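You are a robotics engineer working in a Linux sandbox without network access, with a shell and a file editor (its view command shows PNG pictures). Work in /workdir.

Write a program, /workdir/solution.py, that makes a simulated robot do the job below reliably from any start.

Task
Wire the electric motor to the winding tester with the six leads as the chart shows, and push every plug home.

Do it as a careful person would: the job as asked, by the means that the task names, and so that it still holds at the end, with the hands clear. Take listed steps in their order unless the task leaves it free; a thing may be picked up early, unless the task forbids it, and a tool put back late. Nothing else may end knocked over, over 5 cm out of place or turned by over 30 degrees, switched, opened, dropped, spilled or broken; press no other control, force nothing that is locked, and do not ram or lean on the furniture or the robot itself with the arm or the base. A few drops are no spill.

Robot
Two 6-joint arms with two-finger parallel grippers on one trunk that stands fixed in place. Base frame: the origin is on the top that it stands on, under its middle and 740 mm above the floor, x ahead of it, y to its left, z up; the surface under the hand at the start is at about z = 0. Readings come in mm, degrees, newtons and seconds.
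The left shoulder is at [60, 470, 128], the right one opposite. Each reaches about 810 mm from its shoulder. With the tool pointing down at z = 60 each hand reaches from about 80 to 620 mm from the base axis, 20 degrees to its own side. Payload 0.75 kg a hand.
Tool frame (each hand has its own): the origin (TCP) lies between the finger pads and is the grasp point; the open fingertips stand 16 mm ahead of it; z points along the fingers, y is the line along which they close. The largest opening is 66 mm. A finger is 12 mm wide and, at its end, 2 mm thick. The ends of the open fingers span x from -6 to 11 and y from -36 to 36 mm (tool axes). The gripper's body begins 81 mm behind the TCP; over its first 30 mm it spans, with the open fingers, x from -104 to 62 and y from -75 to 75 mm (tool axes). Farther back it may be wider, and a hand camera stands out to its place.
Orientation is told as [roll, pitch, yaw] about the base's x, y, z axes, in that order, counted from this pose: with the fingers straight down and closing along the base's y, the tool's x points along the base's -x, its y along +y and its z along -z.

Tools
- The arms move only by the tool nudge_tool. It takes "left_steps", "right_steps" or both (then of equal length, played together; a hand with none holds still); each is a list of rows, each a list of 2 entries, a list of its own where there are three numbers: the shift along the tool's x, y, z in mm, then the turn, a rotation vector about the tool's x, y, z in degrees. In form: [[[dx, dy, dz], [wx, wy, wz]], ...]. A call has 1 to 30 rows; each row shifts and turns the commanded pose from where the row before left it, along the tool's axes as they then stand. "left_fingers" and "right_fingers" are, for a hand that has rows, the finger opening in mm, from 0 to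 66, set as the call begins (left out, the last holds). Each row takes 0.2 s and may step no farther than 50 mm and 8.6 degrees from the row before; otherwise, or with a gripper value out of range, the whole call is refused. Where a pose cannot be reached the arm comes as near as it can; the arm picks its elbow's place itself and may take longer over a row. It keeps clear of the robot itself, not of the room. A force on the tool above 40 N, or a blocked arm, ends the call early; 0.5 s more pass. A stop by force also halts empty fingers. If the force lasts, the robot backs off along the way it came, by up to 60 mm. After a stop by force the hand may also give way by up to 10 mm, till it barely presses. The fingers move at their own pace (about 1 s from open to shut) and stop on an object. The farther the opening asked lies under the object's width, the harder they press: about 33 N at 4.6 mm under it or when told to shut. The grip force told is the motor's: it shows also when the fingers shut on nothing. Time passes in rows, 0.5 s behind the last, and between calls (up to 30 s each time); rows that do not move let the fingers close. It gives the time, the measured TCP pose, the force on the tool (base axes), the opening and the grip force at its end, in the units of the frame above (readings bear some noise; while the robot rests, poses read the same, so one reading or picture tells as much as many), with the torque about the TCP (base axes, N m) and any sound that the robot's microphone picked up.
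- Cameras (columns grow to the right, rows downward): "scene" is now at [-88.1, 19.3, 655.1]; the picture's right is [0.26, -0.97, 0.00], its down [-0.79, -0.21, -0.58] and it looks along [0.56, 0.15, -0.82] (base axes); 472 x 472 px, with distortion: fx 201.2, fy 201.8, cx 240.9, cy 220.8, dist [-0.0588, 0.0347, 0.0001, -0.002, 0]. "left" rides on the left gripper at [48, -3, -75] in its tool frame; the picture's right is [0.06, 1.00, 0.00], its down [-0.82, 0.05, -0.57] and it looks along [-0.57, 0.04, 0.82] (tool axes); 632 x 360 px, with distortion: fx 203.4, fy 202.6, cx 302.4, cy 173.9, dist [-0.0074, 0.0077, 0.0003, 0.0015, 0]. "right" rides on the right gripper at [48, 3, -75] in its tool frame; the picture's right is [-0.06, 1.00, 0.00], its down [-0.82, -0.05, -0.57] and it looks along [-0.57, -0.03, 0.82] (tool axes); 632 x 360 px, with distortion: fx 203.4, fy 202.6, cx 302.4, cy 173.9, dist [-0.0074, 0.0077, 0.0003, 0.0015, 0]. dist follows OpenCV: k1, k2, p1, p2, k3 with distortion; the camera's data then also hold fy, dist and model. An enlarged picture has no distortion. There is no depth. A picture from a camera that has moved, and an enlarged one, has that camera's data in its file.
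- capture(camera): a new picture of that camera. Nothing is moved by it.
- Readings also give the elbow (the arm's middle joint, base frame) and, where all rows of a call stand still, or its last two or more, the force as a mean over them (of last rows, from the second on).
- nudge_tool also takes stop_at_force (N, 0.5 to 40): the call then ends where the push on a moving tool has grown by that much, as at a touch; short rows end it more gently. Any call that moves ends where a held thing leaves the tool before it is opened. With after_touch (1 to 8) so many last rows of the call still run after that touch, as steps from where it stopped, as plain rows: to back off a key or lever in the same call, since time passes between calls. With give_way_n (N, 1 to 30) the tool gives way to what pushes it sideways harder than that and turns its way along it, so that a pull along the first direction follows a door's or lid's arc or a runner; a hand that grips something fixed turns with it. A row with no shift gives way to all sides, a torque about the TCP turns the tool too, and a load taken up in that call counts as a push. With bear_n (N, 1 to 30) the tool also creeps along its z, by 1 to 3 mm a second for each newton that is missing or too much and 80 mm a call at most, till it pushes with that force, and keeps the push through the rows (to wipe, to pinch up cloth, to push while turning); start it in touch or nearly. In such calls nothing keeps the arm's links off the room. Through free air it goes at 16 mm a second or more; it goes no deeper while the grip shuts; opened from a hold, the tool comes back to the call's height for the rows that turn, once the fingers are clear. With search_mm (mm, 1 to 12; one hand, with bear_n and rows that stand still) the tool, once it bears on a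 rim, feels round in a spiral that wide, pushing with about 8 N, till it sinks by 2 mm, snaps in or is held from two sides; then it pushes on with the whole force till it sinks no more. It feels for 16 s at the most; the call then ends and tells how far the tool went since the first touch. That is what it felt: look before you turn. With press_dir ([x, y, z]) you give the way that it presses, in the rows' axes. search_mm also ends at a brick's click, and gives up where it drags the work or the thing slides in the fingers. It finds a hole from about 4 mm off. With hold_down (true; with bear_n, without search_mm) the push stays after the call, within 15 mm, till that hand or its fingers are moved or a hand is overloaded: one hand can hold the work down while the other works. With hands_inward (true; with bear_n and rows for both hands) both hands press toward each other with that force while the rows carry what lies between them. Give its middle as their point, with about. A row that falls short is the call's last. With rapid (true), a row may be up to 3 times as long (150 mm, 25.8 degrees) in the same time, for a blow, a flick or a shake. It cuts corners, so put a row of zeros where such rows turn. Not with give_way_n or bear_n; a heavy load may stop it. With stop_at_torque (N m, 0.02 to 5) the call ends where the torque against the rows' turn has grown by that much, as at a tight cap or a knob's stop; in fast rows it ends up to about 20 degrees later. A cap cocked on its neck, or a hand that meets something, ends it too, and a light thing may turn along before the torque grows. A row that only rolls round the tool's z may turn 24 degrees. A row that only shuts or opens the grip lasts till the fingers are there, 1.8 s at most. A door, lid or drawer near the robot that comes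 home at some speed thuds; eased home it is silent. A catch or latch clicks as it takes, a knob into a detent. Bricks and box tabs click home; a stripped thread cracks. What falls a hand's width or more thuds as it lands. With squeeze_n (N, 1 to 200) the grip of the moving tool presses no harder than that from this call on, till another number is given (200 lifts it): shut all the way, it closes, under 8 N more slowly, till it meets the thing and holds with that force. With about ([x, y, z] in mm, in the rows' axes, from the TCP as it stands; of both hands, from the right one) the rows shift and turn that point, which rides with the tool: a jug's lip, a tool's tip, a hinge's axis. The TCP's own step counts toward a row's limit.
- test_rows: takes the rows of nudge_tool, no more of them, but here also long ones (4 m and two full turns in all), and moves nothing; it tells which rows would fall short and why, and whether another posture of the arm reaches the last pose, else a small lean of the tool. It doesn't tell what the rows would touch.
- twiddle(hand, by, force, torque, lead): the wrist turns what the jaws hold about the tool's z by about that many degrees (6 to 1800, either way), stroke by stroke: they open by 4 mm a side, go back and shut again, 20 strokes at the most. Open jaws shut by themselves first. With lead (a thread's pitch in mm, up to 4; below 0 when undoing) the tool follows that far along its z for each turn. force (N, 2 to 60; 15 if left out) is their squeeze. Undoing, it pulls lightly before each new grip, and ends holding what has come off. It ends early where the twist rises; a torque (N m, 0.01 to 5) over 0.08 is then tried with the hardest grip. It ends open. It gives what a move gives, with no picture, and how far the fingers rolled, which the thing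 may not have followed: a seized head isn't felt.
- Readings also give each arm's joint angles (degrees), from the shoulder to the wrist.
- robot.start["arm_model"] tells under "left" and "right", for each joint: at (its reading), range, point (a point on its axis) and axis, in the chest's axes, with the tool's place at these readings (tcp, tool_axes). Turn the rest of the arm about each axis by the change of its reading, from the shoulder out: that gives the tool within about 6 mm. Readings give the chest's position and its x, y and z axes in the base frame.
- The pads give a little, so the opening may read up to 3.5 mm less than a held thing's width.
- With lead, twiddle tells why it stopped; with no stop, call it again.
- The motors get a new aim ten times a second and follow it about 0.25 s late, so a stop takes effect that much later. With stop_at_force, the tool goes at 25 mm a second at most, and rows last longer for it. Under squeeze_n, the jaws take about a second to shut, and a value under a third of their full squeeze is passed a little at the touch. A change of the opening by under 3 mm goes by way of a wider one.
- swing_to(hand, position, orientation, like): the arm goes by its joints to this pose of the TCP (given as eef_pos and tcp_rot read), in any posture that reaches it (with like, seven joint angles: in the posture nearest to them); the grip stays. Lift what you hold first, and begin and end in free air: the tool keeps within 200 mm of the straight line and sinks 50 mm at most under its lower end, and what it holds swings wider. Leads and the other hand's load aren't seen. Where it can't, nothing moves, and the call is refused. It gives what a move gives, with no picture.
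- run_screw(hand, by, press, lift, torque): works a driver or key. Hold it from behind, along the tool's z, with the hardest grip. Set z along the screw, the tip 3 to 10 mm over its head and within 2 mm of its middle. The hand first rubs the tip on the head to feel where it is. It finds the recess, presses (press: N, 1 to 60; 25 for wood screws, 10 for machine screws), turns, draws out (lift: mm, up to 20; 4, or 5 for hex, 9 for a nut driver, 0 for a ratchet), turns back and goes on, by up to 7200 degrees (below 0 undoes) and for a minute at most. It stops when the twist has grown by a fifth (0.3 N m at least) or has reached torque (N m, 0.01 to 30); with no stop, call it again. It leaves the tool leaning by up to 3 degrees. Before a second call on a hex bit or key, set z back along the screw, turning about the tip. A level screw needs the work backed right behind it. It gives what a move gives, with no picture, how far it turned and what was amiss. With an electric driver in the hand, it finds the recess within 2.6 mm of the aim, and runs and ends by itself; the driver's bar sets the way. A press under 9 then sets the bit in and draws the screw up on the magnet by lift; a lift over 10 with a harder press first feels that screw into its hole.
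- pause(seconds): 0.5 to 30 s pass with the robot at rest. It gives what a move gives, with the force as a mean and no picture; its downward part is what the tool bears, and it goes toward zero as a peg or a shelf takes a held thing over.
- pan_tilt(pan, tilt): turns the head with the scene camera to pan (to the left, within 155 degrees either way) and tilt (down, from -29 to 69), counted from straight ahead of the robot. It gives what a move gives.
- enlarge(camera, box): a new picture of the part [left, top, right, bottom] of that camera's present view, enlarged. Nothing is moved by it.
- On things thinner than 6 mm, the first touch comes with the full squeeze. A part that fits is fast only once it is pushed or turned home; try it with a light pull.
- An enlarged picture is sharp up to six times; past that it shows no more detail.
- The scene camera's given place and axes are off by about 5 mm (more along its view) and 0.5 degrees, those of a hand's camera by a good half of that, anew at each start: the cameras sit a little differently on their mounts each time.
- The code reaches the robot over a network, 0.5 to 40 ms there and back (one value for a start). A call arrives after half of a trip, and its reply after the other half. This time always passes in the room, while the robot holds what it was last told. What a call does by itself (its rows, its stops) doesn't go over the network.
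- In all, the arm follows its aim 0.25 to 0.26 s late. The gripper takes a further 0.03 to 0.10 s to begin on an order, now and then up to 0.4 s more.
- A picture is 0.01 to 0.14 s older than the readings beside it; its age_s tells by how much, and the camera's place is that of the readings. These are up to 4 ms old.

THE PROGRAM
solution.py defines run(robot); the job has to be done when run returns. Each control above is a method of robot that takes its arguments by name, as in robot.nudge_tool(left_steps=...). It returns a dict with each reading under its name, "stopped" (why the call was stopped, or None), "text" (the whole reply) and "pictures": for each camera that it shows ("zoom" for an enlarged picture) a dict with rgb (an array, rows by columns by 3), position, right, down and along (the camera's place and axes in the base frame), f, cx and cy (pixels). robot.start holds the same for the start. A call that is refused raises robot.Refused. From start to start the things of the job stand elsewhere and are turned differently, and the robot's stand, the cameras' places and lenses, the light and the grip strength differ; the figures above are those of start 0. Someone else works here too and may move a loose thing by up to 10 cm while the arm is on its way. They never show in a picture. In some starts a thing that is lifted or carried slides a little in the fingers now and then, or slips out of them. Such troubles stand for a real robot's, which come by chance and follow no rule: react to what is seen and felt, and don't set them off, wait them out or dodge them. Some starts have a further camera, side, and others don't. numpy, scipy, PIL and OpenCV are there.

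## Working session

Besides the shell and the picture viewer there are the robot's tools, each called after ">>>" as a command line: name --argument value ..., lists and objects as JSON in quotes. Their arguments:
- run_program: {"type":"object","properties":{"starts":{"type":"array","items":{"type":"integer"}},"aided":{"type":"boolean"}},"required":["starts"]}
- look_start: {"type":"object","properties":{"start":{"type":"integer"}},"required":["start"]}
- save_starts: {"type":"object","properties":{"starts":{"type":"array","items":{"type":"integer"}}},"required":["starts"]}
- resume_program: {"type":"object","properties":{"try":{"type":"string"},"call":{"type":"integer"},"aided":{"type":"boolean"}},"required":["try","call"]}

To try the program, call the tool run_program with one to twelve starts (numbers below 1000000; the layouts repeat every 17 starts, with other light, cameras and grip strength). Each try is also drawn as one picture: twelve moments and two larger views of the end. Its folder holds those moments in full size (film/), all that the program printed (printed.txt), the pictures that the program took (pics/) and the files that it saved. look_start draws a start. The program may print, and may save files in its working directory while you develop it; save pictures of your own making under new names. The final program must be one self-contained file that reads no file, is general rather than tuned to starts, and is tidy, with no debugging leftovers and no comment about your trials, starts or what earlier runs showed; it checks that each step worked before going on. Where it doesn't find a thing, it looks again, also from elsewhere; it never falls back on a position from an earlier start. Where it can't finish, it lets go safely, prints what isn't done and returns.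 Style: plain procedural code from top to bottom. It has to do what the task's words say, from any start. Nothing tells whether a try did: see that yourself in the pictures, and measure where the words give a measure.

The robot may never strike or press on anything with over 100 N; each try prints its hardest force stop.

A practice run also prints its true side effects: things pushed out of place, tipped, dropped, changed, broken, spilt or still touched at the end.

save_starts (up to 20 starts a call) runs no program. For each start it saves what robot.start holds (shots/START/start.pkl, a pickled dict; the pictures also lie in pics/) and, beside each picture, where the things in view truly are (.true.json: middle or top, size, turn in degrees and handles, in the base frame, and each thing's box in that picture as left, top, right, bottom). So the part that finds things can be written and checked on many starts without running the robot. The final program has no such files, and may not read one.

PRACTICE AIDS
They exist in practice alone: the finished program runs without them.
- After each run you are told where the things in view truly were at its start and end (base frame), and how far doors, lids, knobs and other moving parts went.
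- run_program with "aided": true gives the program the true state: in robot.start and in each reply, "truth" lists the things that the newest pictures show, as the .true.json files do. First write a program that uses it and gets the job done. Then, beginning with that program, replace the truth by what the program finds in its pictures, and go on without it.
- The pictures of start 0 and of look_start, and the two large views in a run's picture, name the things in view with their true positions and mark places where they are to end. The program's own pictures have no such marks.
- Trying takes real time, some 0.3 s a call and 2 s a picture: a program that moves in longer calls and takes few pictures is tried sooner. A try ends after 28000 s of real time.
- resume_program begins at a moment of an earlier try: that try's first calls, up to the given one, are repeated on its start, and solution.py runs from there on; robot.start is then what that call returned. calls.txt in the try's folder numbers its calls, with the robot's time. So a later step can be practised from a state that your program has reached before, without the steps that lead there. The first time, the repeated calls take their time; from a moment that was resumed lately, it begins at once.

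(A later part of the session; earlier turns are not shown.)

```bash
cd /workdir && cat src/p2*.py src/p3*.py
```

```text
# ---------------------------------------------------------------- pictures

def camera_of(arm, q, on_tool):
    """The hand camera's true place and axes in a true posture."""
    place, axes = forward(arm, q)
    return dict(at=place + axes @ (on_tool["at"] + arm["mount"][:3]),
                axes=axes @ turn(arm["mount"][3:]) @ on_tool["axes"])


def camera_on_tool(arm, shot):
    place, axes = arm["read pose"]
    u, _, v = np.linalg.svd(np.c_[shot["right"], shot["down"], shot["along"]])
    return dict(at=axes.T @ (shot["position"] - place), axes=axes.T @ u @ v,
                f=shot["f"], middle=np.array([shot["cx"], shot["cy"]]))


def project(pic, points):
    c = (points - pic["at"]) @ pic["axes"]
    return c[..., :2] / np.maximum(c[..., 2:], 1.) * pic["f"] + pic["middle"]


def scale_at(pic, point):
    return pic["f"] / max((point - pic["at"]) @ pic["axes"][:, 2], 1.)


def picture(arm, target, half_width):
    """An enlarged picture that shows half_width to either side of a place."""
    view = dict(arm["lens"], **camera_of(arm, posture(arm), arm["lens"]))
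    size = arm["frame"]
    half = np.clip(half_width * scale_at(view, target), size[0] / 12, size[0] / 2) * size / size[0]
    middle = np.clip(project(view, target), half, size - half)
    box = [int(v) for v in np.r_[middle - half, middle + half]]
    shot = arm["robot"].enlarge(camera=arm["name"], box=box)["pictures"]["zoom"]
    lens = dict(camera_on_tool(arm, shot), at=arm["lens"]["at"], axes=arm["lens"]["axes"])
    return dict(lens, **camera_of(arm, posture(arm), lens), image=shot["rgb"].astype(np.float32))


def sample(image, pixels, fill):
    pixels = pixels.astype(np.float32)
    return cv2.remap(image, pixels[..., 0], pixels[..., 1], cv2.INTER_LINEAR, borderValue=(fill,) * 3)


def plane_view(pic, middle, right, down, size, scale, image=None):
    """The picture laid onto a plane, and the place of its first pixel."""
    width, height = int(size[0] * scale), int(size[1] * scale)
    corner = middle - (right * (width - 1) + down * (height - 1)) / 2 / scale
    lens = np.array([[pic["f"], 0, pic["middle"][0]], [0, pic["f"], pic["middle"][1]], [0, 0, 1]])
    mapping = lens @ pic["axes"].T @ np.c_[right / scale, down / scale, corner - pic["at"]]
    return cv2.warpPerspective(pic["image"] if image is None else image, mapping, (width, height),
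                               flags=cv2.INTER_LINEAR | cv2.WARP_INVERSE_MAP), corner


def find_edges(pic, pixels, normals, gap, reach, contrast):
    """Offsets along the outward normals to edges whose log(inside / outside) is like contrast."""
    n, g = int(np.ceil(2 * reach)), max(2, round(2 * gap))
    t = np.arange(-n - 2 * g, n + 2 * g + 1) / 2
    lines = sample(pic["image"], pixels[:, None] + normals[:, None] * t[:, None], -1e6)
    lines = cv2.blur(lines, (g | 1, 1))
    inside, outside = lines[:, g:-3 * g], lines[:, 3 * g:-g]
    ratio = np.log(np.maximum(inside, 0) + 8) - np.log(np.maximum(outside, 0) + 8)
    size = np.linalg.norm(contrast, axis=1)[:, None]
    along = np.einsum("ijk,ik->ij", ratio, contrast) / size
    across = np.sqrt(np.maximum((ratio**2).sum(2) - along**2, 0))
    alike = ((np.minimum(inside, outside).min(2) >= 0) & (along > 0.35 * size)
             & (along < 1.7 * size + 0.1) & (across < 0.12 + 0.3 * along))
    slope = np.einsum("ijk,ik->ij", lines[:, 2 * g - 1:-2 * g - 1] - lines[:, 2 * g + 1:1 - 2 * g], contrast)
    score = np.where(alike, slope * np.exp(-0.5 * (t[2 * g:-2 * g] / reach)**2), 0)
    best, rows = np.clip(score.argmax(1), 1, 2 * n - 1), np.arange(len(pixels))
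    a, b, c = slope[rows, best - 1], slope[rows, best], slope[rows, best + 1]
    found = (score[rows, best] > 0) & (b >= 0.97 * np.maximum(a, c))
    return t[best + 2 * g] + 0.25 * np.clip((a - c) / np.minimum(a - 2 * b + c, -1e-6), -2, 2), found


def pose_step(pic, points, normals, offsets, found, pivot, tolerance, stiffness, pull):
    """The shift and turn about pivot that best bring model points onto their edges, and which agree."""
    pixels = project(pic, points)
    moves = list(np.eye(3)) + [np.radians(np.cross(e, points - pivot)) for e in np.eye(3)]
    slopes = np.array([((project(pic, points + m / 100) - pixels) * normals).sum(1) * 100 for m in moves]).T
    step = np.zeros(6)
    for width in tolerance * np.array([4, 2, 1, 1]):
        weights = found / (1 + ((offsets - slopes @ step) / width)**2)**2
        step = np.linalg.solve(slopes.T @ (slopes * weights[:, None]) + stiffness,
                               slopes.T @ (weights * offsets) + stiffness @ pull)
    return step, found & (np.abs(offsets - slopes @ step) < tolerance)


def fit_outline(pic, outline, place, axes, reaches, stiffness):
    """Fit a model's edges (points, directions with the inside on their left, contrasts) to a picture."""
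    points, directions, contrast = outline
    total = np.zeros(6)
    for reach in reaches:
        world, scale = place + points @ axes.T, scale_at(pic, place)
        pixels = project(pic, world)
        along = project(pic, world + 0.1 * directions @ axes.T) - pixels
        normals = np.c_[-along[:, 1], along[:, 0]] / (np.linalg.norm(along, axis=1)[:, None] + 1e-9)
        offsets, found = find_edges(pic, pixels, normals, max(1.5, 0.6 * scale), max(2, reach * scale), contrast)
        step, agree = pose_step(pic, world, normals, offsets, found, place, max(0.7, reach * scale / 4),
                                np.diag(np.repeat(stiffness, 3)), -total)
        place, axes, total = place + step[:3], turn(step[3:]) @ axes, total + step
    return place, axes, agree


# ---------------------------------------------------------------- the two faces with sockets

# A face's axes are right, up and out; its colours are as seen in plain light.
TESTER = dict(name="tester", labels="1 2 3 4 5 6".split(), label_at=25, radius=12., height=43., unrest=(0.5, 0.3, 0.3),
              sockets=np.array([[37. * (i - 2.5), 0, 0] for i in range(6)]), border=(-114, 114, -35, 59),
              axes=np.array([[0., 0, -1], [-1, 0, 0], [0, 1, 0]]), ground=(125, 125, 113), rim=(45, 70, 90),
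              plugged={}, discs=[(78, 48, 35), (128, 28, 25), (32, 32, 32), (138, 112, 18), (97, 100, 103), (28, 55, 108)],
              far=(450, 35, 40), views=[(270, 38, 15), (300, 45, -15), (330, 30, 40)],
              rolls=(-15, -22, -8, -30, 0, -38, 10, -45), push=16)
MOTOR = dict(name="motor", labels="W2 U2 V2 U1 V1 W1".split(), label_at=-19, radius=8.5, height=146., unrest=(0.7, 0.7, 2),
             sockets=np.array([[u, v, 0.] for v in (23, -23) for u in (-38, 0, 38)]), border=(-58, 58, -56, 40),
             axes=np.array([[0., 1, 0], [-1, 0, 0], [0, 0, 1]]), ground=(205, 203, 180), rim=(75, 110, 135),
             plugged={}, discs=[(48, 52, 52)] * 6,
             far=(400, 25, -45), views=[(220, 25, -60), (230, 30, -10), (260, 10, -85)],
             rolls=(110, 120, 100, 130, 90, 140), push=28)


def face_template(face, scale):
    left, right, bottom, top = face["border"]
    image = np.full((4 * (top - bottom + 8), 4 * (right - left + 8), 3), face["rim"], np.uint8)
    image[16:-16, 16:-16] = face["ground"]
    for (u, v, _), colour, label in zip(face["sockets"], face["discs"], face["labels"]):
        x, y = int(4 * (u - left + 4)), int(4 * (top - v + 4))
        cv2.circle(image, (x, y), int(4 * face["radius"]), colour, -1)
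        (width, height), _ = cv2.getTextSize(label, 0, 2.4, 8)
        cv2.putText(image, label, (x - width // 2, y - 4 * face["label_at"] + height // 2 - 3), 0, 2.4, (40,) * 3, 8)
    image = cv2.resize(image.astype(np.float32), None, fx=scale / 4, fy=scale / 4, interpolation=cv2.INTER_AREA)
    return cv2.GaussianBlur(image, (0, 0), 1.5 * scale)


def circle_outline(middle, radius, contrast, count=36):
    a = np.arange(count) * 2 * np.pi / count
    ring = np.c_[np.cos(a), np.sin(a), 0 * a]
    return middle + radius * ring, np.cross(UP, ring), np.tile(contrast, (count, 1))


def line_outline(start, end, contrast, count=24):
    return (np.linspace(start, end, count + 2)[1:-1], np.tile(unit(np.subtract(end, start)), (count, 1)),
            np.tile(contrast, (count, 1)))


def joined(outlines):
    return [np.vstack(part) for part in zip(*outlines)]


def face_outline(face):
    left, right, bottom, top = face["border"]
    corners = [(left, bottom, 0), (left, top, 0), (right, top, 0), (right, bottom, 0)]
    return joined([circle_outline(socket, face["radius"], np.log(np.divide(colour, face["ground"])))
                   for socket, colour in zip(face["sockets"], face["discs"])]
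                  + [line_outline(corners[i - 1], corners[i], np.log(np.divide(face["rim"], face["ground"])))
                     for i in range(4)])


def find_face(pic, face, guess, needed=0.7, spread=30):
    """Search for a face round a guessed place. Gives its place and axes, or None."""
    scale, trials = 0.4, []
    template = face_template(face, scale)
    image = cv2.GaussianBlur(pic["image"], (0, 0), 1.2 * scale_at(pic, guess))
    for yaw in range(-spread, spread + 1, 6):
        axes = about_z(yaw) @ face.get("turned", face["axes"])
        for far in 1.05**np.arange(-7, 8):
            view, corner = plane_view(pic, pic["at"] + (guess - pic["at"]) * far, axes[:, 0], -axes[:, 1],
                                      (520, 380), scale, image)
            _, score, _, (x, y) = cv2.minMaxLoc(cv2.matchTemplate(view, template, cv2.TM_CCOEFF_NORMED))
            shift = [x / scale + 4 - face["border"][0], -y / scale - 4 - face["border"][3], 0]
            trials.append((score, corner + axes @ shift, axes))
    for _, place, axes in sorted(trials, key=score_of, reverse=True)[:6]:
        place, axes, agree = fit_outline(pic, face_outline(face), place, axes, (6, 6, 4, 3, 2, 1.2, 1.2), (0.01, 0.05))
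        if agree.mean() > needed:
            return place, axes
    return None


# ---------------------------------------------------------------- calibration

def face_marks(face, place, axes):
    left, right, bottom, top = face["border"]
    corners = [(u, v, 0) for u in (left, right) for v in (bottom, top)]
    return place + np.vstack([face["sockets"], corners]) @ axes.T


def sighting(arm, pic, face, place, axes):
    """What a picture of a face tells: the pixels of its marks in one posture."""
    return dict(arm=arm, face=face, read=arm["read"].copy(), f=pic["f"], middle=pic["middle"],
                pixels=project(pic, face_marks(face, place, axes)))


def sighting_miss(seen, wobble=0.):
    arm, face = seen["arm"], seen["face"]
    view = dict(seen, **camera_of(arm, seen["read"] + arm["offset"] + wobble, arm["lens"]))
    return (project(view, face_marks(face, face["place"], face["turned"])) - seen["pixels"]).ravel()


def calibrate(arms, sightings):
    """Fit the joints' offsets, the cameras' mounts and the faces' poses to all sightings."""
    weights = []
    for seen in sightings:
        slopes = np.array([sighting_miss(seen, w) - sighting_miss(seen)
                           for w in np.diag([0.05, 0.07, 0.07, 0.15, 0.15, 0.15])])
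        weights.append(np.linalg.inv(np.linalg.cholesky(slopes.T @ slopes + 0.2**2 * np.eye(slopes.shape[1]))))

    def misses(x):
        found = []
        for arm, part in zip(arms, x[:24].reshape(2, 12)):
            arm["offset"], arm["mount"] = part[:6].copy(), part[6:].copy()
            found.append(part / [2, 0.7, 0.7, 4, 3, 3, 3.5, 3.5, 3.5, 0.3, 0.3, 0.3])
        for face, part in zip((MOTOR, TESTER), x[24:].reshape(2, 6)):
            face["place"], face["turned"] = part[:3].copy(), about_z(part[5]) @ turn([*part[3:5], 0]) @ face["axes"]
            found.append(np.r_[part[2] - face["height"] - 0.8 * np.hypot(*part[3:5]), part[3:5]] / face["unrest"])
        return np.concatenate(found + [w @ sighting_miss(seen) for w, seen in zip(weights, sightings)])

    start = np.concatenate([np.r_[arm["offset"], arm["mount"]] for arm in arms]
                           + [np.r_[face["place"], 0.1, 0.1, face_yaw(face)] for face in (MOTOR, TESTER)])
    return np.std(misses(least_squares(misses, start, max_nfev=20).x))


def face_yaw(face):
    return heading(face["turned"][:, 0]) + 90


def view_posture(arm, target, distance, tilt, yaw):
    """A posture that shows the target in the part of the picture that the fingers leave free."""
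    axes = tool_axes(yaw, tilt)
    return inverse(arm, target - distance * axes @ about_y(-9)[:, 2] - axes @ CAMERA, axes)


def sight_face(arm, face, target, distance, tilt, yaw, half_width, spread=30):
    if not travel(arm, view_posture(arm, target, distance, tilt, yaw)):
        return []
    pic = picture(arm, target, half_width)
    found = find_face(pic, face, target, 0.6 if face["plugged"] else 0.7, spread)
    if found is None:
        return []
    face["place"], face["turned"] = found
    return [sighting(arm, pic, face, *found)]


def seek_face(arm, face, middle):
    """Look for a face from afar, round a place on the table."""
    for shift in ((0, 0), (-90, 0), (0, 110), (0, -110), (70, 0), (-90, 110), (-90, -110)):
        found = sight_face(arm, face, np.r_[np.add(middle, shift), face["height"]], *face["far"], 300, 72)
        if found:
            return found
    return []


def park(arm):
    return travel(arm, inverse(arm, np.array([270., 420 * arm["side"], 320]), tool_axes(-20 * arm["side"], 0)))


# For each arm: where its face is first sought, then views of that face and of the other one.
SURVEY = dict(left=((470, 180), [(230, 45, 5), (240, 25, -85), (240, 20, -25), (220, 30, 30), (220, 10, -60)],
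                    [(380, 35, -35), (330, 40, -25), (400, 30, -15)]),
              right=((410, -50), [(280, 50, 35), (300, 45, -10), (330, 30, 15), (300, 40, 55)],
                     [(330, 45, 55), (380, 50, 60), (420, 45, 50)]))


def survey(left, right):
    """Find the motor and the tester, and calibrate both arms on them."""
    sightings = []
    park(right)
    for arm, own, other in ((left, MOTOR, TESTER), (right, TESTER, MOTOR)):
        middle, own_views, other_views = SURVEY[arm["name"]]
        found = seek_face(arm, own, middle)
        if not found:
            return False
        for face, views, wanted in ((own, own_views, 4), (other, other_views, 5)):
            for view in views:
                if len(found) < wanted:
                    target = np.r_[face.get("place", own["place"] + [-65, -245, 0])[:2], face["height"]]
                    found += sight_face(arm, face, target, *view, 150 if face is MOTOR else 200)
        sightings += found
        park(arm)
    miss = calibrate([left, right], sightings)
    print("   calibration", len(sightings), miss)
    note_surroundings()
    return True


def make_arms(robot):
    arms = make_arm(robot, "left"), make_arm(robot, "right")
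    for arm in arms:
        shot = robot.start["pictures"][arm["name"]]
        arm["lens"], arm["frame"] = camera_on_tool(arm, shot), np.array(shot["rgb"].shape[1::-1], float)
    return arms
```

```bash
cd /workdir && cat src/p5*.py src/p6*.py
```

```text
# ---------------------------------------------------------------- seeing plugs

# The logarithm of each lead's colour over the table's.
COLOURS = dict(brown=(-0.72, -1.15, -1.5), red=(-0.24, -1.5, -1.6), black=(-1.65, -1.65, -1.6),
               yellow=(0., -0.2, -1.68), grey=(-0.55, -0.55, -0.52), blue=(-1.5, -0.96, -0.38))
# A plug's radius by the distance from the tip of its pin. A plug is given as its tip and the way it points.
PROFILE = np.array([(0, 1.1), (3, 2), (17.99, 2), (18, 4.9), (19, 6), *[(22 + 2 * i, 4 if i % 2 else 6) for i in range(12)],
                    (48, 6), (51, 4), (62, 3)])
PIN = 18.


def hull_mask(pic, bodies):
    """The pixels covered by convex bodies, each given by points."""
    mask = np.zeros(pic["image"].shape[:2], np.uint8)
    for points in bodies:
        hull = cv2.convexHull(np.clip(project(pic, points) * 8, -1e6, 1e6).astype(np.int32))
        cv2.fillConvexPoly(mask, hull, 255, cv2.LINE_8, 3)
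    return mask


def hidden_by(arm, pic, bulk):
    """The pixels that the fingers, what they hold and these boxes cover."""
    place, axes = pose(arm)
    finger = (FINGER[:-4] + [0, arm["width"] / 2, 0]) * [1.1, 1, 1] + [0, 0, 2]
    bodies = [finger, finger * [1, -1, 1]]
    if "plug" in arm:
        tip, way = arm["plug"]
        bodies.append(np.vstack([tip - length * way + [0, y, 0] for length in (0, 80) for y in (-7, 7)]))
    return hull_mask(pic, [place + body @ axes.T for body in bodies]
                     + [face["place"] + box_points(box[:2], box[2:4], box[4:], 500) @ face["turned"].T for face, box in bulk])


def table_map(arm, pic, middle, size, scale):
    """The table from above in colours relative to its own, the part of it in sight, and the first pixel's place."""
    frame = (np.r_[middle[:2], 6], np.array([1., 0, 0]), np.array([0., 1, 0]), size, scale)
    free = plane_view(pic, *frame, 255 - hidden_by(arm, pic, BULK + plugged_bulk(44)))[0] == 255
    view, corner = plane_view(pic, *frame, cv2.GaussianBlur(pic["image"], (0, 0), 0.35 * scale_at(pic, middle) / scale))
    small = cv2.resize(view * free[..., None], None, fx=0.4 / scale, fy=0.4 / scale, interpolation=cv2.INTER_AREA)
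    small = cv2.morphologyEx(cv2.medianBlur(small, 5), cv2.MORPH_CLOSE, np.ones((15, 15), np.uint8))
    ground = cv2.resize(cv2.blur(small, (5, 5)), view.shape[1::-1])
    return np.log((view + 4) / (ground + 4)), free, corner


def likeness(shades, colour):
    wanted = np.array(COLOURS[colour], np.float32)
    hue, light = wanted - wanted.mean(), shades.mean(2)
    off_hue = np.linalg.norm(shades - light[..., None] - hue, axis=2) / (0.09 + 0.27 * np.linalg.norm(hue))
    off_light = (light - wanted.mean()) / (0.22 if colour == "grey" else 0.45)
    return np.exp(-0.5 * (off_hue**2 + off_light**2))


def plugs_on_table(plan, colour, scale):
    """Likely plugs of a colour in a table map, best first: score, middle and heading."""
    shades, free, corner = plan
    alike = cv2.GaussianBlur(likeness(shades, colour), (0, 0), 0.8 * scale) * free
    margin, step = int(50 * scale), round(1.4 * scale)
    filled, blocked = np.pad(alike, margin), np.pad(alike + 0.6 * ~free, margin, constant_values=0.6)
    rows, columns = np.array(np.nonzero(cv2.GaussianBlur(filled, (0, 0), 3.5 * scale)[::step, ::step] > 0.42)) * step
    if not len(rows):
        return []

    def mean(image, yaw, along, across):
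        x, y, _ = np.rint(about_z(yaw) @ (box_points(np.subtract(31, along), across, (0, 0), 3.5) * scale).T).astype(int)
        return image[rows[:, None] + y, columns[:, None] + x].mean(1)

    yaws, scores = np.arange(0, 360, 6), []
    for yaw in yaws:
        body = [mean(filled, yaw, along, across) for along in ((19, 29), (33, 47)) for across in ((-4, -1), (1, 4))]
        front = 0.7 * mean(blocked, yaw, (3, 12), (-5, 5)) + 0.5 * mean(blocked, yaw, (-13, -3), (-3, 3))
        flanks = sum(mean(blocked, yaw, (18, 68), (9 * side, 12 * side)) for side in (-1, 1)) / 2
        scores.append((np.min(body, 0) + np.mean(body, 0)) / 2 * np.sqrt(mean(filled, yaw, (50, 67), (-1, 1)))
                      * np.maximum(1 - front, 0) * (1 - 0.8 * flanks))
    best, found = np.max(scores, 0), []
    while best.max() > 0.2 and len(found) < 4:
        i = best.argmax()
        middle = corner + np.array([columns[i] - margin, rows[i] - margin, 0]) / scale
        if base_room(middle[None]) > -12 and room_at(middle[None], [POLE]) > 30:
            found.append((best[i], middle, float(yaws[np.argmax(scores, 0)[i]])))
        best[np.hypot(rows - rows[i], columns - columns[i]) < 28 * scale] = 0
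    return found


def plug_outline(pic, tip, way, count=160):
    """Points on the outline of a plug, their distances from its tip and their normals in the picture."""
    side, a = unit(np.cross(way, pic["at"] - tip)), np.radians(np.arange(0, 360, 15))[:, None]
    ring = np.cos(a) * side + np.sin(a) * np.cross(way, side)
    lengths = np.union1d(PROFILE[:, 0], [7, 10, 13, 54, 58])
    rings = tip - lengths[:, None, None] * way + np.interp(lengths, *PROFILE.T)[:, None, None] * ring
    pixels, zoom = project(pic, rings), 10 / scale_at(pic, tip)
    first = pixels.min((0, 1)) - 2 / zoom
    drawn = (pixels - first) * zoom
    mask = np.zeros(np.minimum(drawn.max((0, 1))[::-1] + 3, 2000).astype(int), np.uint8)
    for pair in zip(drawn, drawn[1:]):
        cv2.fillConvexPoly(mask, cv2.convexHull(np.rint(np.vstack(pair) * 8).astype(np.int32)), 1, cv2.LINE_8, 3)
    border = max(cv2.findContours(mask, cv2.RETR_EXTERNAL, cv2.CHAIN_APPROX_NONE)[0], key=len)[:, 0].astype(float)
    picks = np.linspace(0, len(border), count, endpoint=False).astype(int)
    along = (np.roll(border, -4, 0) - np.roll(border, 4, 0))[picks]
    border = sum(np.roll(border, i, 0) for i in range(-2, 3))[picks] / 5
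    nearest = np.linalg.norm(drawn.reshape(-1, 1, 2) - border, axis=2).argmin(0)
    depths = (rings.reshape(-1, 3)[nearest] - pic["at"]) @ pic["axes"][:, 2:]
    points = pic["at"] + depths * np.c_[(border / zoom + first - pic["middle"]) / pic["f"], np.ones(count)] @ pic["axes"].T
    return points, lengths[nearest // len(ring)], np.c_[-along[:, 1], along[:, 0]] / np.linalg.norm(along, axis=1)[:, None]


def edge_field(pic, blur):
    """The edges of a picture, light or dark, as their strength along twice their direction."""
    image = cv2.GaussianBlur(np.log(pic["image"] + 12), (0, 0), blur)
    x, y = (cv2.Sobel(image, -1, *order) * blur / 8 for order in ((1, 0), (0, 1)))
    field = np.dstack([(x * x - y * y).mean(2), (2 * x * y).mean(2)])
    return field / (np.linalg.norm(field, axis=2, keepdims=True) + 0.012**2)**0.85


def edge_strength(field, pixels, normals):
    x, y = normals.T
    return (sample(field, pixels, 0) * np.c_[x * x - y * y, 2 * x * y]).sum(2)


def search_plug(pic, guesses, shifts, hidden):
    """Shift each guessed plug to where its outline lies best along the picture's edges. Gives scores and plugs, best first."""
    field, found = edge_field(pic, max(1, 0.4 * scale_at(pic, guesses[0][0]))), []
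    for tip, way in guesses:
        points, lengths, normals = plug_outline(pic, tip, way, 100)
        shown = (lengths < 62) & ((lengths <= hidden[0]) | (lengths > hidden[1]))
        scores = edge_strength(field, project(pic, points[shown] + shifts[:, None]), normals[shown]).mean(1)
        found.append((scores.max(), (tip + shifts[scores.argmax()], way)))
    return sorted(found, key=score_of, reverse=True)


def sharp_edges(pic, pixels, normals, reach):
    """Offsets along the normals of an outline to the sharpest edges near it, light or dark, and where there is one."""
    t = np.arange(-round(2 * reach) - 5, round(2 * reach) + 6) / 2
    lines = cv2.GaussianBlur(sample(pic["image"], pixels[:, None] + normals[:, None] * t[:, None], 0), (9, 5), 1.6, sigmaY=1.2)
    slope = np.linalg.norm((lines[:, 6:-4] - lines[:, 4:-6]) / (lines.mean(1, keepdims=True) + 12), axis=2)
    best = (slope * np.exp(-0.6 * (t[5:-5] / reach)**2)).argmax(1).clip(1, slope.shape[1] - 2)
    a, b, c = (slope[np.arange(len(best)), best + i] for i in (-1, 0, 1))
    return (t[5 + best] + 0.25 * np.clip((a - c) / np.minimum(a - 2 * b + c, -1e-6), -2, 2),
            (b > 0.03) & (b > 0.95 * np.maximum(a, c)))


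def in_picture(pic, pixels, margin):
    return ((pixels > margin) & (pixels < np.subtract(pic["image"].shape[1::-1], margin + 1))).all(1)


def fit_plug(pic, tip, way, stiffness, hidden):
    """Fit a plug's outline to a picture. Gives the share of its outline that agrees, and the plug."""
    pull = np.zeros(6)
    for reach in np.maximum(np.array([1.6, 1.2, 0.9, 0.6, 0.6]) * scale_at(pic, tip), 2):
        points, lengths, normals = plug_outline(pic, tip, way, 320)
        pixels = project(pic, points)
        shown = (lengths < 3) | (lengths >= PIN) & (lengths < 62) & ((lengths <= hidden[0]) | (lengths > hidden[1]))
        shown &= in_picture(pic, pixels, reach + 3)
        offsets, found = sharp_edges(pic, pixels, normals, reach)
        middle = tip - 31 * way
        step, agree = pose_step(pic, points, normals, offsets, found & shown, middle, max(0.7, reach / 3), stiffness, pull)
        way = turn(step[3:]) @ way
        tip, pull = middle + step[:3] + 31 * way, pull - step
    return agree.sum() / max(shown.sum(), 60), (tip, way)


# ---------------------------------------------------------------- finding and picking up plugs

SEARCH = dict(left=[(310, 270), (350, 420), (290, 110), (200, 300), (410, 270), (250, -30)],
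              right=[(320, -150), (300, -300), (260, -50), (200, -240), (350, -390), (230, 70)])
ON_TABLE = np.diag([0.01, 0.01, 1, 0.1, 0.1, 0.01])
# To be plugged in, a plug is gripped at its body with the fingers tilted toward the pin.
# To be pulled or laid elsewhere, it is gripped at its neck with the fingers tilted toward the lead.
BODY, NECK = 33., 57.
TILT = 28


def plug_colour(arm, pic, plug):
    shades, _, corner = table_map(arm, pic, plug[0] - 31 * plug[1], (160, 160), 2.)
    points = plug[0] - corner - box_points((20, 48), (-3, 3), (0, 0), 1.5) @ about_z(heading(plug[1])).T
    body = np.median(sample(shades, points[None, :, :2] * 2, 0), axis=1, keepdims=True)
    return max(COLOURS, key=lambda colour: likeness(body, colour)[0, 0])


def plug_on_table(pic, middle, yaws, pitches, along, across):
    """Search round a place on the table for a plug and fit it. Gives how well it fits, and the plug."""
    ways = [about_z(yaw) @ about_y(pitch)[:, 0] for yaw in yaws for pitch in pitches]
    shifts = box_points((-along, along), (-across, across), (0, 0), 1) @ about_z(yaws[0]).T
    sight = (pic["at"] - middle) / (pic["at"] - middle)[2]
    trials = search_plug(pic, [(middle + 31 * way + sight * 20 * abs(way[2]), way) for way in ways], shifts, (0, 0))
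    share, plug = max((fit_plug(pic, *plug, ON_TABLE, (0, 0)) for _, plug in trials[:4]), key=score_of)
    print("   on table %.2f %.2f" % (trials[0][0], share), plug[0] - 31 * plug[1], round(heading(plug[1])), round(57 * plug[1][2]))
    return share, plug


def overlook(arm, x, y):
    """Go to where the hand's camera has a good view of a part of the table, and map it."""
    target = np.array([x, y, 6.])
    for distance, yaw in product((440, 380, 320), arm["side"] * np.array([80, 50, 0, -80])):
        if travel(arm, view_posture(arm, target, distance, -8, yaw), 66):
            arm["plan"] = table_map(arm, picture(arm, target, 290), target, (640, 480), 1.)
            return arm["plan"]
    return None


def confirm_plug(arm, colour, middle, yaw):
    """Take a closer picture of what may be a plug of a colour. Gives how well it fits one, and the plug."""
    pic = picture(arm, middle, 90)
    share, plug = max((plug_on_table(pic, middle, yaw + flip + np.array([0, -8, -4, 4, 8]), (0, 12, -12), 24, 5)
                       for flip in (0, 180)), key=score_of)
    return share * (plug_colour(arm, pic, plug) == colour), plug


def find_plug(arm, colour):
    """Look over the table for a loose plug of a colour, on the arm's own side first."""
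    best = (0.5, None)
    for x, y in SEARCH[arm["name"]]:
        plan = overlook(arm, x, y)
        for score, middle, yaw in plugs_on_table(plan, colour, 1.)[:3] if plan else []:
            print("   candidate %.2f" % score, middle, yaw)
            best = max(best, confirm_plug(arm, colour, middle, yaw), key=score_of)
            if best[0] > 0.6:
                return best[1]
    return best[1]


def grasp_pose(plug, grip, tilt, lean, twist):
    """The pose that has the plug between the fingers and their lowest corner on what it lies on, and the way in."""
    way, half, press = (plug[1], 7.5, 0) if grip == BODY else (-plug[1], 3.5, 1.5)
    tilt -= np.clip(-np.degrees(way[2]), -12, 15)
    axes = tool_axes(heading(way) + twist, tilt, lean)
    spot, inward = plug[0] - grip * plug[1], axes @ about_y(tilt)[:, 2]
    floor = np.clip(spot[2] - 7.8, -1.5, max(0, spot[2] - 10.5)) - press
    lowest = (hand_points(2 * half) @ axes.T)[:, 2].min()
    return spot - inward * (spot[2] + lowest - floor) / inward[2], axes, inward


def plan_grasp(arm, plug, grip):
    """The most upright grasp that the arm can reach and the hand has room for: tilt, lean and twist."""
    if grip == BODY:
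        grasps = product((TILT, 24, 34, 20), (0, 8, -8, 15, -15), (0, -10, 10))
    else:
        grasps = product((TILT, 18, 8, -8, -20), (0, *np.outer((10, 17, 24, 31, 38, 45), (1, -1)).ravel()), (0, -12, 12, -24, 24))
    for grasp in sorted(grasps, key=lambda g: abs(g[0] - TILT) * (2 if grip == BODY else 0.3) + abs(g[1]) + 1.3 * abs(g[2])):
        place, axes, inward = grasp_pose(plug, grip, *grasp)
        if all(reachable(arm, place - back * inward, axes, 18, 6) for back in (0, 45)):
            return grasp
    return None


def free_spots(arm, plug):
    """Places near a plug, toward the middle of the table, where it would lie clear of other things, best first."""
    shades, free, corner = arm["plan"]
    bare = free & (np.abs(cv2.GaussianBlur(shades, (0, 0), 1)).max(2) < 0.25)
    clear, way = cv2.distanceTransform(bare.astype(np.uint8), cv2.DIST_L2, 3), np.array([0., arm["side"], 0])
    spots = []
    for shift in box_points((-200, 200), (-130, -10), (0, 0), 8) * [1, arm["side"], 0]:
        line = (plug[0] + shift) * [1, 1, 0] + 6 * UP - np.arange(0, 76, 5)[:, None] * way
        gap = sample(clear, (line - corner)[None, :, :2], 0).min()
        if free_room(line) > 70 and line[0, 0] > 140:
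            spots.append((min(gap, 20) - 0.04 * np.linalg.norm(shift), (line[0], way)))
    return [spot for _, spot in sorted(spots, key=score_of, reverse=True)[:30]] + [plug]


def see_held(arm, doubt=False):
    """Measure how the plug lies in the fingers. Gives the picture, or None if the plug isn't seen there."""
    place, axes = pose(arm)
    tip, way = place + axes @ arm["plug"][0], axes @ arm["plug"][1]
    pic = picture(arm, tip - 25 * way, 56)
    frame = np.c_[way, axes[:, 1], np.cross(way, axes[:, 1])]
    stiffness = np.kron(np.eye(2), frame) @ np.diag([1, 0.3, 3, 1, 0.5, 0.5]) @ np.kron(np.eye(2), frame).T
    share, plug = fit_plug(pic, tip, way, stiffness, (19, 44))
    print("   held %.2f" % share, axes.T @ (plug[0] - place), axes.T @ plug[1] * 57.3, arm["plug"][0])
    if share < (0.85 if doubt else 0.68):
        ways = [turn(pitch * axes[:, 1]) @ way for pitch in range(-24, 25, 4)]
        trials = search_plug(pic, [(tip + BODY * (other - way), other) for other in ways],
                             box_points((-12, 12), (-2, 2), (-3, 3), 1) @ frame.T, (19, 44))
        share, plug = max([(share + 0.06, plug)] + [fit_plug(pic, *guess, stiffness, (19, 44)) for _, guess in trials[:4]], key=score_of)
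        print("   held again %.2f" % share, axes.T @ (plug[0] - place), axes.T @ plug[1] * 57.3)
    if share < 0.55:
        return None
    arm["plug"] = axes.T @ (plug[0] - place), axes.T @ plug[1]
    return pic


def holds(arm, grip=BODY):
    return (9 if grip == BODY else 4) < arm["width"] < 12.5


def across_plug(way):
    """The direction, in the tool's axes, in which the fingers come onto a plug that points this way."""
    return unit(UP - way[2] * way)


def let_go(arm):
    """Open the fingers and draw them off the plug."""
    way = arm.pop("plug")[1]
    send(arm, [], 20, rest=3)
    place, axes = pose(arm)
    return slide(arm, place - 45 * axes @ across_plug(way), axes)


def take(arm, plug, colour, grip, anchor):
    """Shut the fingers on a plug that lies on the table and lift it. Its lead may be fixed at anchor."""
    grasp = plan_grasp(arm, plug, grip)
    print("   grasp", grip, grasp)
    if grasp is None:
        return False
    place, axes, inward = grasp_pose(plug, grip, *grasp)
    if not travel(arm, inverse(arm, place - 45 * inward, axes), 16 if grip == BODY else 14):
        return False
    middle = (plug[0] - 31 * plug[1]) * [1, 1, 0] + 6 * UP
    pic = picture(arm, middle, 55)
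    share, plug = plug_on_table(pic, middle, heading(plug[1]) + np.array([0, -4, 4, -8, 8]), (0, -6, 6, -12, 12, -18, 18), 10, 8)
    place, axes, inward = grasp_pose(plug, grip, *grasp)
    if share < 0.5 or not settle(arm, place - 14 * inward, axes, TIP, inward, 0.8):
        return False
    slide(arm, place, axes, 5, free=False, stop_at_force=25)
    send(arm, [], 0, rest=4)
    now, now_axes = pose(arm)
    way = about_y(grasp[0]) @ [-1 if grip == BODY else 1, 0, 0]
    arm["plug"], arm["anchor"] = (now_axes.T @ (plug[0] - grip * plug[1] - now) * [1, 0, 1] + grip * way, way), anchor
    print("   closed", arm["width"], now - place, arm["force"], plug_colour(arm, pic, plug))
    if holds(arm, grip) and slide(arm, place - 45 * inward - 10 * plug[1], axes, 15, rest=1) and holds(arm, grip):
        return True
    let_go(arm)
    return False


def put_down(arm, spots):
    """Lay the held plug on the table, at the first spot (a plug's tip and way) with room for the hand, and let go."""
    held_tip, held_way = arm["plug"]
    facing = -np.sign(held_way[0])
    tilt = facing * np.degrees(np.arcsin(held_way[2]))
    for (tip, way), lean, twist in product(spots, (0, 15, -15), (0, -25, 25)):
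        axes = tool_axes(heading(facing * way) + twist, tilt, lean)
        place = tip - 31 * way - axes @ (held_tip - 31 * held_way)
        place[2] = 1.5 + max(6 - (axes @ held_tip)[2], -(hand_points(12) @ axes.T)[:, 2].min())
        if arm["width"] < 2:
            break
        if reachable(arm, place, axes, 20, 4) and travel(arm, inverse(arm, place + 25 * UP, axes)):
            slide(arm, place, axes, 8, free=False, stop_at_force=15)
            break
    return let_go(arm)
```

```bash
cd /workdir && cat src/p7*.py src/p8*.py
```

```text
# ---------------------------------------------------------------- plugging in

STIFFNESS = np.array([2.5, 4., 5., 1.8, 3.5, 0.25])     # of the joints, N m per degree
HOVER = 20                                              # a pin's distance from its socket while both are measured


def socket_of(face, index):
    """A socket's mouth and the way into it."""
    return face["place"] + face["turned"] @ face["sockets"][index], -face["turned"][:, 2]


def track_face(arm, face, pic):
    """Follow a face that may have been shifted on the table. Tells whether the picture shows it."""
    outline = face_outline(face)
    hidden = hidden_by(arm, pic, plugged_bulk(50))
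    for searched in (False, True):
        guess = find_face(pic, face, face["place"], 0.5) if searched else (face["place"], face["turned"])
        if guess is None:
            break
        place, axes, agree = fit_outline(pic, outline, *guess, (5, 4, 3, 2, 1.2, 1.2), (0.05, 0.5))
        shown = sample(hidden, project(pic, place + outline[0] @ axes.T)[None], 255)[0] == 0
        print("   face %.2f of %.2f" % (agree[shown].mean(), shown.mean()), place - face["place"], turn_of(axes @ face["turned"].T))
        if shown.mean() > 0.25 and agree[shown].mean() > 0.7:
            face["place"], face["turned"] = place, axes
            return True
    return False


def look_at_face(arm, face, first=0):
    """Look at a face and note where it stands. Gives the picture, or None."""
    for i, (distance, tilt, yaw) in enumerate(np.roll(face["views"], -first, 0)):
        if travel(arm, view_posture(arm, face["place"], distance, tilt, face_yaw(face) + yaw), None if "plug" in arm else 66):
            pic = picture(arm, face["place"], face["border"][1] + 50)
            if track_face(arm, face, pic):
                return pic
        if i == 0:
            seek_face(arm, face, face["place"][:2])
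    return None


def plug_gap(face, index, pic):
    """How far the plug in a socket stands out from home, or None if none is seen there."""
    (mouth, into), axes = socket_of(face, index), face["turned"]
    home = mouth + PIN * into
    score, (tip, _) = search_plug(pic, [(home, into)], box_points((-1, 1), (-1, 1), (-2, 18), 0.5) @ axes.T, (-1, PIN - 1))[0]
    print("   gap %.2f" % score, (tip - home) @ axes)
    return (home - tip) @ into if score > 0.16 else None


def find_socket(pic, face, index):
    """A socket's mouth as a close picture shows it, or None."""
    mouth, _ = socket_of(face, index)
    axes, scale = face["turned"], scale_at(pic, mouth)
    a = np.arange(90) * np.pi / 45
    ring = np.c_[np.cos(a), np.sin(a), 0 * a] @ axes.T
    points = np.vstack([mouth + radius * ring for radius in (face["radius"], 3.2, 2.5)])
    along = project(pic, points + 0.1 * np.cross(np.tile(ring, (3, 1)), axes[:, 2])) - project(pic, points)
    normals = np.c_[-along[:, 1], along[:, 0]] / np.linalg.norm(along, axis=1)[:, None]
    shifts = box_points((-5, 5), (-5, 5), (0, 0), 0.2) @ axes.T
    scores = edge_strength(edge_field(pic, max(1, 0.2 * scale)), project(pic, points + shifts[:, None]), normals).mean(1)
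    print("   socket %.2f" % scores.max(), shifts[scores.argmax()] @ axes)
    if scores.max() < 0.12:
        return None
    mouth = mouth + shifts[scores.argmax()]
    for _ in range(2):
        points = mouth + face["radius"] * ring
        edges = sharp_edges(pic, project(pic, points), normals[:len(ring)], 0.5 * scale)
        step, agree = pose_step(pic, points, normals[:len(ring)], *edges, mouth, 0.5, np.diag([1, 1, 1, 1e4, 1e4, 1e4]), np.zeros(6))
        print("   rim %.2f" % agree.mean(), step[:3] @ axes)
        mouth = mouth + step[:3]
    return mouth


def plan_push(arm, face, index, held):
    """The tool's axes in which a plug that is held like this can be pushed into a socket."""
    (tip, way), (mouth, into) = held, socket_of(face, index)
    inward = unit(np.cross([0, 1, 0], way))
    for roll in face["rolls"]:
        across = face["turned"] @ about_z(roll) @ [0, -1, 0]
        axes = np.c_[into, across, np.cross(into, across)] @ np.array([way, inward, np.cross(way, inward)])
        if all(reachable(arm, mouth + depth * into - axes @ tip, axes, 20, 2.5) for depth in (-HOVER, PIN)):
            print("   roll", roll)
            return axes
    return None


def strain(arm, q, point, force):
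    """The lead of the joints' aims that makes a point of the tool push with a force."""
    place, axes, points, directions = links(arm, q)
    return np.cross(directions, place + axes @ point - points) @ force / 1000 / STIFFNESS


def stroke(arm, mouth, way, axes, goal, most, step=2.):
    """Drive the held plug's tip along a line through mouth, holding it on the line as the force grows.
    Ends at a snap, at the depth goal or where the force most(depth) brings it no farther; gives the depth."""
    tip, aside, force, stalled = arm["plug"][0], np.zeros(3), 0., 0
    arm["heard"] = ""
    place, now_axes = pose(arm)
    depth = (place + now_axes @ tip - mouth) @ way
    for _ in range(40):
        if depth >= goal or stalled == 2 or "snap" in arm["heard"] or not holds(arm):
            break
        target = mouth + (depth + step) * way - axes @ tip
        q, led = (nearest_posture(arm, target + shift, axes, posture(arm)) for shift in (0, aside))
        if not send(arm, [aim_for(arm, led, q - posture(arm)) + strain(arm, q, tip, force * way)]):
            break
        place, now_axes = pose(arm)
        off = place + now_axes @ tip - mouth
        gain, depth = off @ way - depth, off @ way
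        aside = np.clip(aside - 0.5 * (off - depth * way), -5, 5)
        stalled = stalled + 1 if force >= most(depth) and gain < 0.3 else 0
        print("   push %.1f" % force, off @ np.c_[axes[:, 1], np.cross(way, axes[:, 1]), way], aside, arm["force"] @ way, arm["heard"])
        force = np.clip(force + 1.5 * (step - gain), 0, most(depth))
    return depth


def align(arm, face, index, doubt):
    """Bring the held plug's tip just before a socket. Gives the mouth and the tool's axes, or None."""
    mouth, into = socket_of(face, index)
    axes = plan_push(arm, face, index, arm["plug"])
    for _ in range(3):
        if axes is None or not settle(arm, mouth - HOVER * into - axes @ arm["plug"][0], axes, arm["plug"][0], into, 2.):
            return None
        before = arm["plug"][0]
        pic = see_held(arm, doubt) if holds(arm) else None
        mouth = None if pic is None else find_socket(pic, face, index)
        if mouth is None:
            return None
        axes, doubt = turn_onto(axes @ arm["plug"][1], into) @ axes, False
        if np.linalg.norm(arm["plug"][0] - before) < 2:
            break
    tip = arm["plug"][0]
    return (mouth, axes) if settle(arm, mouth - 5 * into - axes @ tip, axes, tip, into, 0.6) else None


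def carry_to(arm, face, index):
    """Carry the held plug to a socket, looking on the way whether the tester still stands where it stood."""
    if face is TESTER and look_at_face(arm, face) is None or not holds(arm):
        return False
    axes, (mouth, into) = plan_push(arm, face, index, arm["plug"]), socket_of(face, index)
    return axes is not None and travel(arm, inverse(arm, mouth - HOVER * into - axes @ arm["plug"][0], axes)) and holds(arm)


def plug_in(arm, face, index):
    """Push the held plug into a socket. Tells whether it went in; if not, it is still held, clear of the socket."""
    into = -face["turned"][:, 2]
    for attempt in range(3):
        aligned = align(arm, face, index, attempt > 0)
        if aligned is None:
            return False
        mouth, axes = aligned
        depth = stroke(arm, mouth, into, axes, PIN + 4, lambda depth: 7 if depth < 4 else face["push"])
        if "snap" in arm["heard"] or depth > PIN - 2 or depth > 8 and not holds(arm):
            send(arm, [aim_for(arm, posture(arm), 0)])
            return True
        stroke(arm, mouth, -into, axes, 6, lambda depth: 14, 3.)
    return False


def push_home(arm, face, index, gap):
    """Grip a plug that stands out of its socket and push it in."""
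    way = about_y(TILT) @ [-1, 0, 0]
    held, (mouth, into) = (np.array([5., 0, 10.5]) + BODY * way, way), socket_of(face, index)
    colour = face["plugged"].pop(index)
    axes = plan_push(arm, face, index, held)
    face["plugged"][index] = colour
    if axes is None:
        return
    place, inward = mouth + (PIN - gap) * into - axes @ held[0], axes @ across_plug(way)
    if travel(arm, inverse(arm, place - 45 * inward, axes), 20) and settle(arm, place - 18 * inward, axes, TIP, inward, 1.):
        slide(arm, place, axes, 6, stop_at_force=15)
        send(arm, [], 0, rest=4)
        arm["plug"], arm["anchor"] = held, None
        stroke(arm, mouth, into, axes, PIN + 4, lambda depth: face["push"])
        send(arm, [aim_for(arm, posture(arm), 0)])
        let_go(arm)


def check_plugs(arm, face, indices):
    """See that these plugs are home, push in what stands out and forget what is gone. Gives those that aren't home."""
    for attempt in range(4):
        pic = look_at_face(arm, face, attempt % 2)
        gaps = {index: plug_gap(face, index, pic) if pic else None for index in indices}
        indices = [index for index in indices if gaps[index] is None or gaps[index] > 3.5]
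        if not indices:
            break
        for index in indices if attempt in (1, 2) else []:
            if gaps[index] is not None:
                push_home(arm, face, index, gaps[index])
    for index in indices if pic else []:
        if gaps[index] is None:
            del face["plugged"][index]
    return indices


# ---------------------------------------------------------------- a lead that the motor stands on

SHAFT = np.array([-98., -10, -83])      # where it is gripped, in the axes of the motor's face


def loose_plugs(arm):
    """Where the plugs lie on this arm's side, by colour, the farthest from the robot first."""
    plans = [overlook(arm, x, y) for x, y in SEARCH[arm["name"]][:2]]
    seen = {colour: max((found for plan in plans if plan for found in plugs_on_table(plan, colour, 1.)),
                        key=score_of, default=(0, UP)) for colour in COLOURS}
    print("   seen", {c: (round(float(v[0]), 2), v[1][:2].round()) for c, v in seen.items()})
    return {colour: seen[colour][1] for colour in sorted(COLOURS, key=lambda c: -seen[c][1][0] * (seen[c][0] > 0.25))}


def motor_leans():
    print("   lean", np.degrees(MOTOR["turned"][:2, 2]), MOTOR["place"], face_yaw(MOTOR))
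    return MOTOR["turned"][2, 2] < np.cos(np.radians(0.85))


def neck_of(arm):
    place, axes = pose(arm)
    return place + axes @ (arm["plug"][0] - NECK * arm["plug"][1])


def grip_shaft(arm):
    """Shut the fingers on the motor's shaft."""
    shaft = MOTOR["place"] + MOTOR["turned"] @ SHAFT
    for tilt in (45, 35, 55):
        axes = tool_axes(face_yaw(MOTOR) - 90, tilt)
        if travel(arm, inverse(arm, shaft - 50 * axes[:, 2], axes), 36):
            settle(arm, shaft - 25 * axes[:, 2], axes, TIP, axes[:, 2], 1.5)
            slide(arm, shaft, axes, 8, stop_at_force=15)
            send(arm, [], 0, rest=5)
            print("   shaft", tilt, arm["width"], pose(arm)[0] - shaft)
            return 5 < arm["width"] < 20
    return False


def raise_shaft(arm, height, roll):
    """Lift the gripped shaft to a height, the motor rocking on its far end and rolled away from the robot."""
    (place, axes), along = pose(arm), MOTOR["turned"][:, 0]
    goal = place + (height - place[2]) * (UP + 0.5 * along)
    for force in (12, 16.5, 21, 25.5):
        q = nearest_posture(arm, goal, turn(-roll * along) @ axes, posture(arm))
        send(arm, [aim_for(arm, q, q - posture(arm)) + strain(arm, q, np.zeros(3), force * UP)], rest=2)
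        print("   raise", force, pose(arm)[0] - place, arm["force"], arm["width"])
        if pose(arm)[0][2] > height - 3:
            break


def draw_out(arm, far_plug, span):
    """Draw a held lead toward the robot, till it is a span from where its far plug lay."""
    corner = (MOTOR["place"] + MOTOR["turned"] @ [47, -80, 0]) * [1, 1, 0]
    leg = (neck_of(arm) - corner) * [1, 1, 0]
    length = np.linalg.norm(leg)
    bearing = max(205, 180 + np.degrees(np.arccos(min((corner[0] - 160) / (length + 50), 1))))
    spots = [corner + (length - 10) * about_z(b)[:, 0] for b in np.linspace(heading(leg) % 360, bearing, 4)[1:]]
    spots += [corner + (length + more) * about_z(bearing)[:, 0] for more in (10, 30, 50)]
    while np.linalg.norm(spots[-1] - far_plug) < span:
        spots.append(spots[-1] + [0, -25, 0])
    for spot in spots:
        axes = tool_axes(heading(corner - spot), 15)
        place = spot + 28 * UP - axes @ (arm["plug"][0] - NECK * arm["plug"][1])
        slide(arm, place, axes, rest=1, free=False)
        print("   draw", spot, arm["force"], arm["width"], arm["reply"]["left_ft_force"], arm["reply"]["left_eef_pos"])
        if not holds(arm, NECK) or arm["force"] @ unit(corner - spot) > 22:
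            break
    slide(arm, place + 20 * UP + 20 * unit(corner - spot), axes, free=False)


def free_lead(left, right, colour, far_plug, span):
    """Hold the motor up by its shaft and draw a lead from under it."""
    plug = find_plug(right, colour)
    if plug is None or not take(right, plug, colour, NECK, None):
        return
    spots = free_spots(right, plug)
    if grip_shaft(left):
        place, axes = pose(left)
        raise_shaft(left, 80, 0)
        raise_shaft(left, 95, 6)
        draw_out(right, far_plug, span)
        rested = nearest_posture(left, place + (63 - place[2]) * (UP + 0.5 * MOTOR["turned"][:, 0]), axes, posture(left))
        send(left, list(np.linspace(left["aim"], aim_for(left, rested, rested - posture(left)), 13)[1:]), rest=2)
        print("   lowered", pose(left)[0] - place, left["force"])
    send(left, [], 36, rest=3)
    place, axes = pose(left)
    slide(left, place - 50 * axes[:, 2], axes)
    put_down(right, spots)
    park(right)


def free_motor(left, right):
    """Where the motor leans, it stands on the hindmost lead: free that."""
    hindmost = motor_leans() and next(iter(loose_plugs(left).items()))
    for span in (600, 750, 850):
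        if not motor_leans():
            break
        free_lead(left, right, *hindmost, span)
        look_at_face(left, MOTOR)


# ---------------------------------------------------------------- the job

# Each lead's sockets on the motor and on the tester, as the chart shows them.
CHART = dict(brown=("U1", "1"), red=("U2", "2"), black=("V1", "3"), yellow=("V2", "4"), grey=("W1", "5"), blue=("W2", "6"))
# The motor is wired from right to left, so that no plug is in the left hand's way.
MOTOR_ORDER = ("yellow", "grey", "red", "black", "blue", "brown")


def socket_index(face, colour):
    return face["labels"].index(CHART[colour][face is TESTER])


def anchor_of(colour):
    """Where a lead leaves its plug, if one of its ends is plugged in."""
    for face in (TESTER, MOTOR):
        if colour in face["plugged"].values():
            mouth, into = socket_of(face, socket_index(face, colour))
            return mouth - 44 * into
    return None


def wire_end(arm, face, colour, tries):
    """Put a loose plug of a lead into its socket on a face. A plug that is hard to get at is first laid elsewhere."""
    index, missed = socket_index(face, colour), 0
    for attempt in islice(tries, 7):
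        print("   ==", face["name"], colour, attempt)
        plug = find_plug(arm, colour)
        if plug is None:
            return False
        grip = NECK if missed == 2 or plan_grasp(arm, plug, BODY) is None else BODY
        missed = (missed + 1) % 3
        if not take(arm, plug, colour, grip, anchor_of(colour)):
            continue
        missed = 0
        if grip == BODY and see_held(arm) and carry_to(arm, face, index) and plug_in(arm, face, index):
            let_go(arm)
            face["plugged"][index] = colour
            check_plugs(arm, face, [index])
            if index in face["plugged"]:
                return True
        else:
            put_down(arm, free_spots(arm, plug))
            if grip == BODY and look_at_face(arm, face) is None:
                return False
    return False


def run(robot):
    left, right = make_arms(robot)
    if not survey(left, right):
        print("Not done: the motor or the tester was not found, so no lead is plugged in.")
        return
    free_motor(left, right)
    park(left)
    jobs = ((right, TESTER, loose_plugs(right)), (left, MOTOR, MOTOR_ORDER))
    tries = iter(range(45))
    for _ in range(3):
        for arm, face, order in jobs:
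            for colour in 2 * list(order):
                if colour not in face["plugged"].values():
                    wire_end(arm, face, colour, tries)
            park(arm)
        undone = []
        for arm, face, _ in jobs:
            loose = check_plugs(arm, face, list(face["plugged"]))
            undone += [f"{colour} at the {face['name']}" for colour in CHART
                       if colour not in face["plugged"].values() or socket_index(face, colour) in loose]
            park(arm)
        if len(TESTER["plugged"]) + len(MOTOR["plugged"]) == 12:
            break
    print("Not plugged home: " + ", ".join(undone) if undone else "All six leads are plugged home at both ends.")
```

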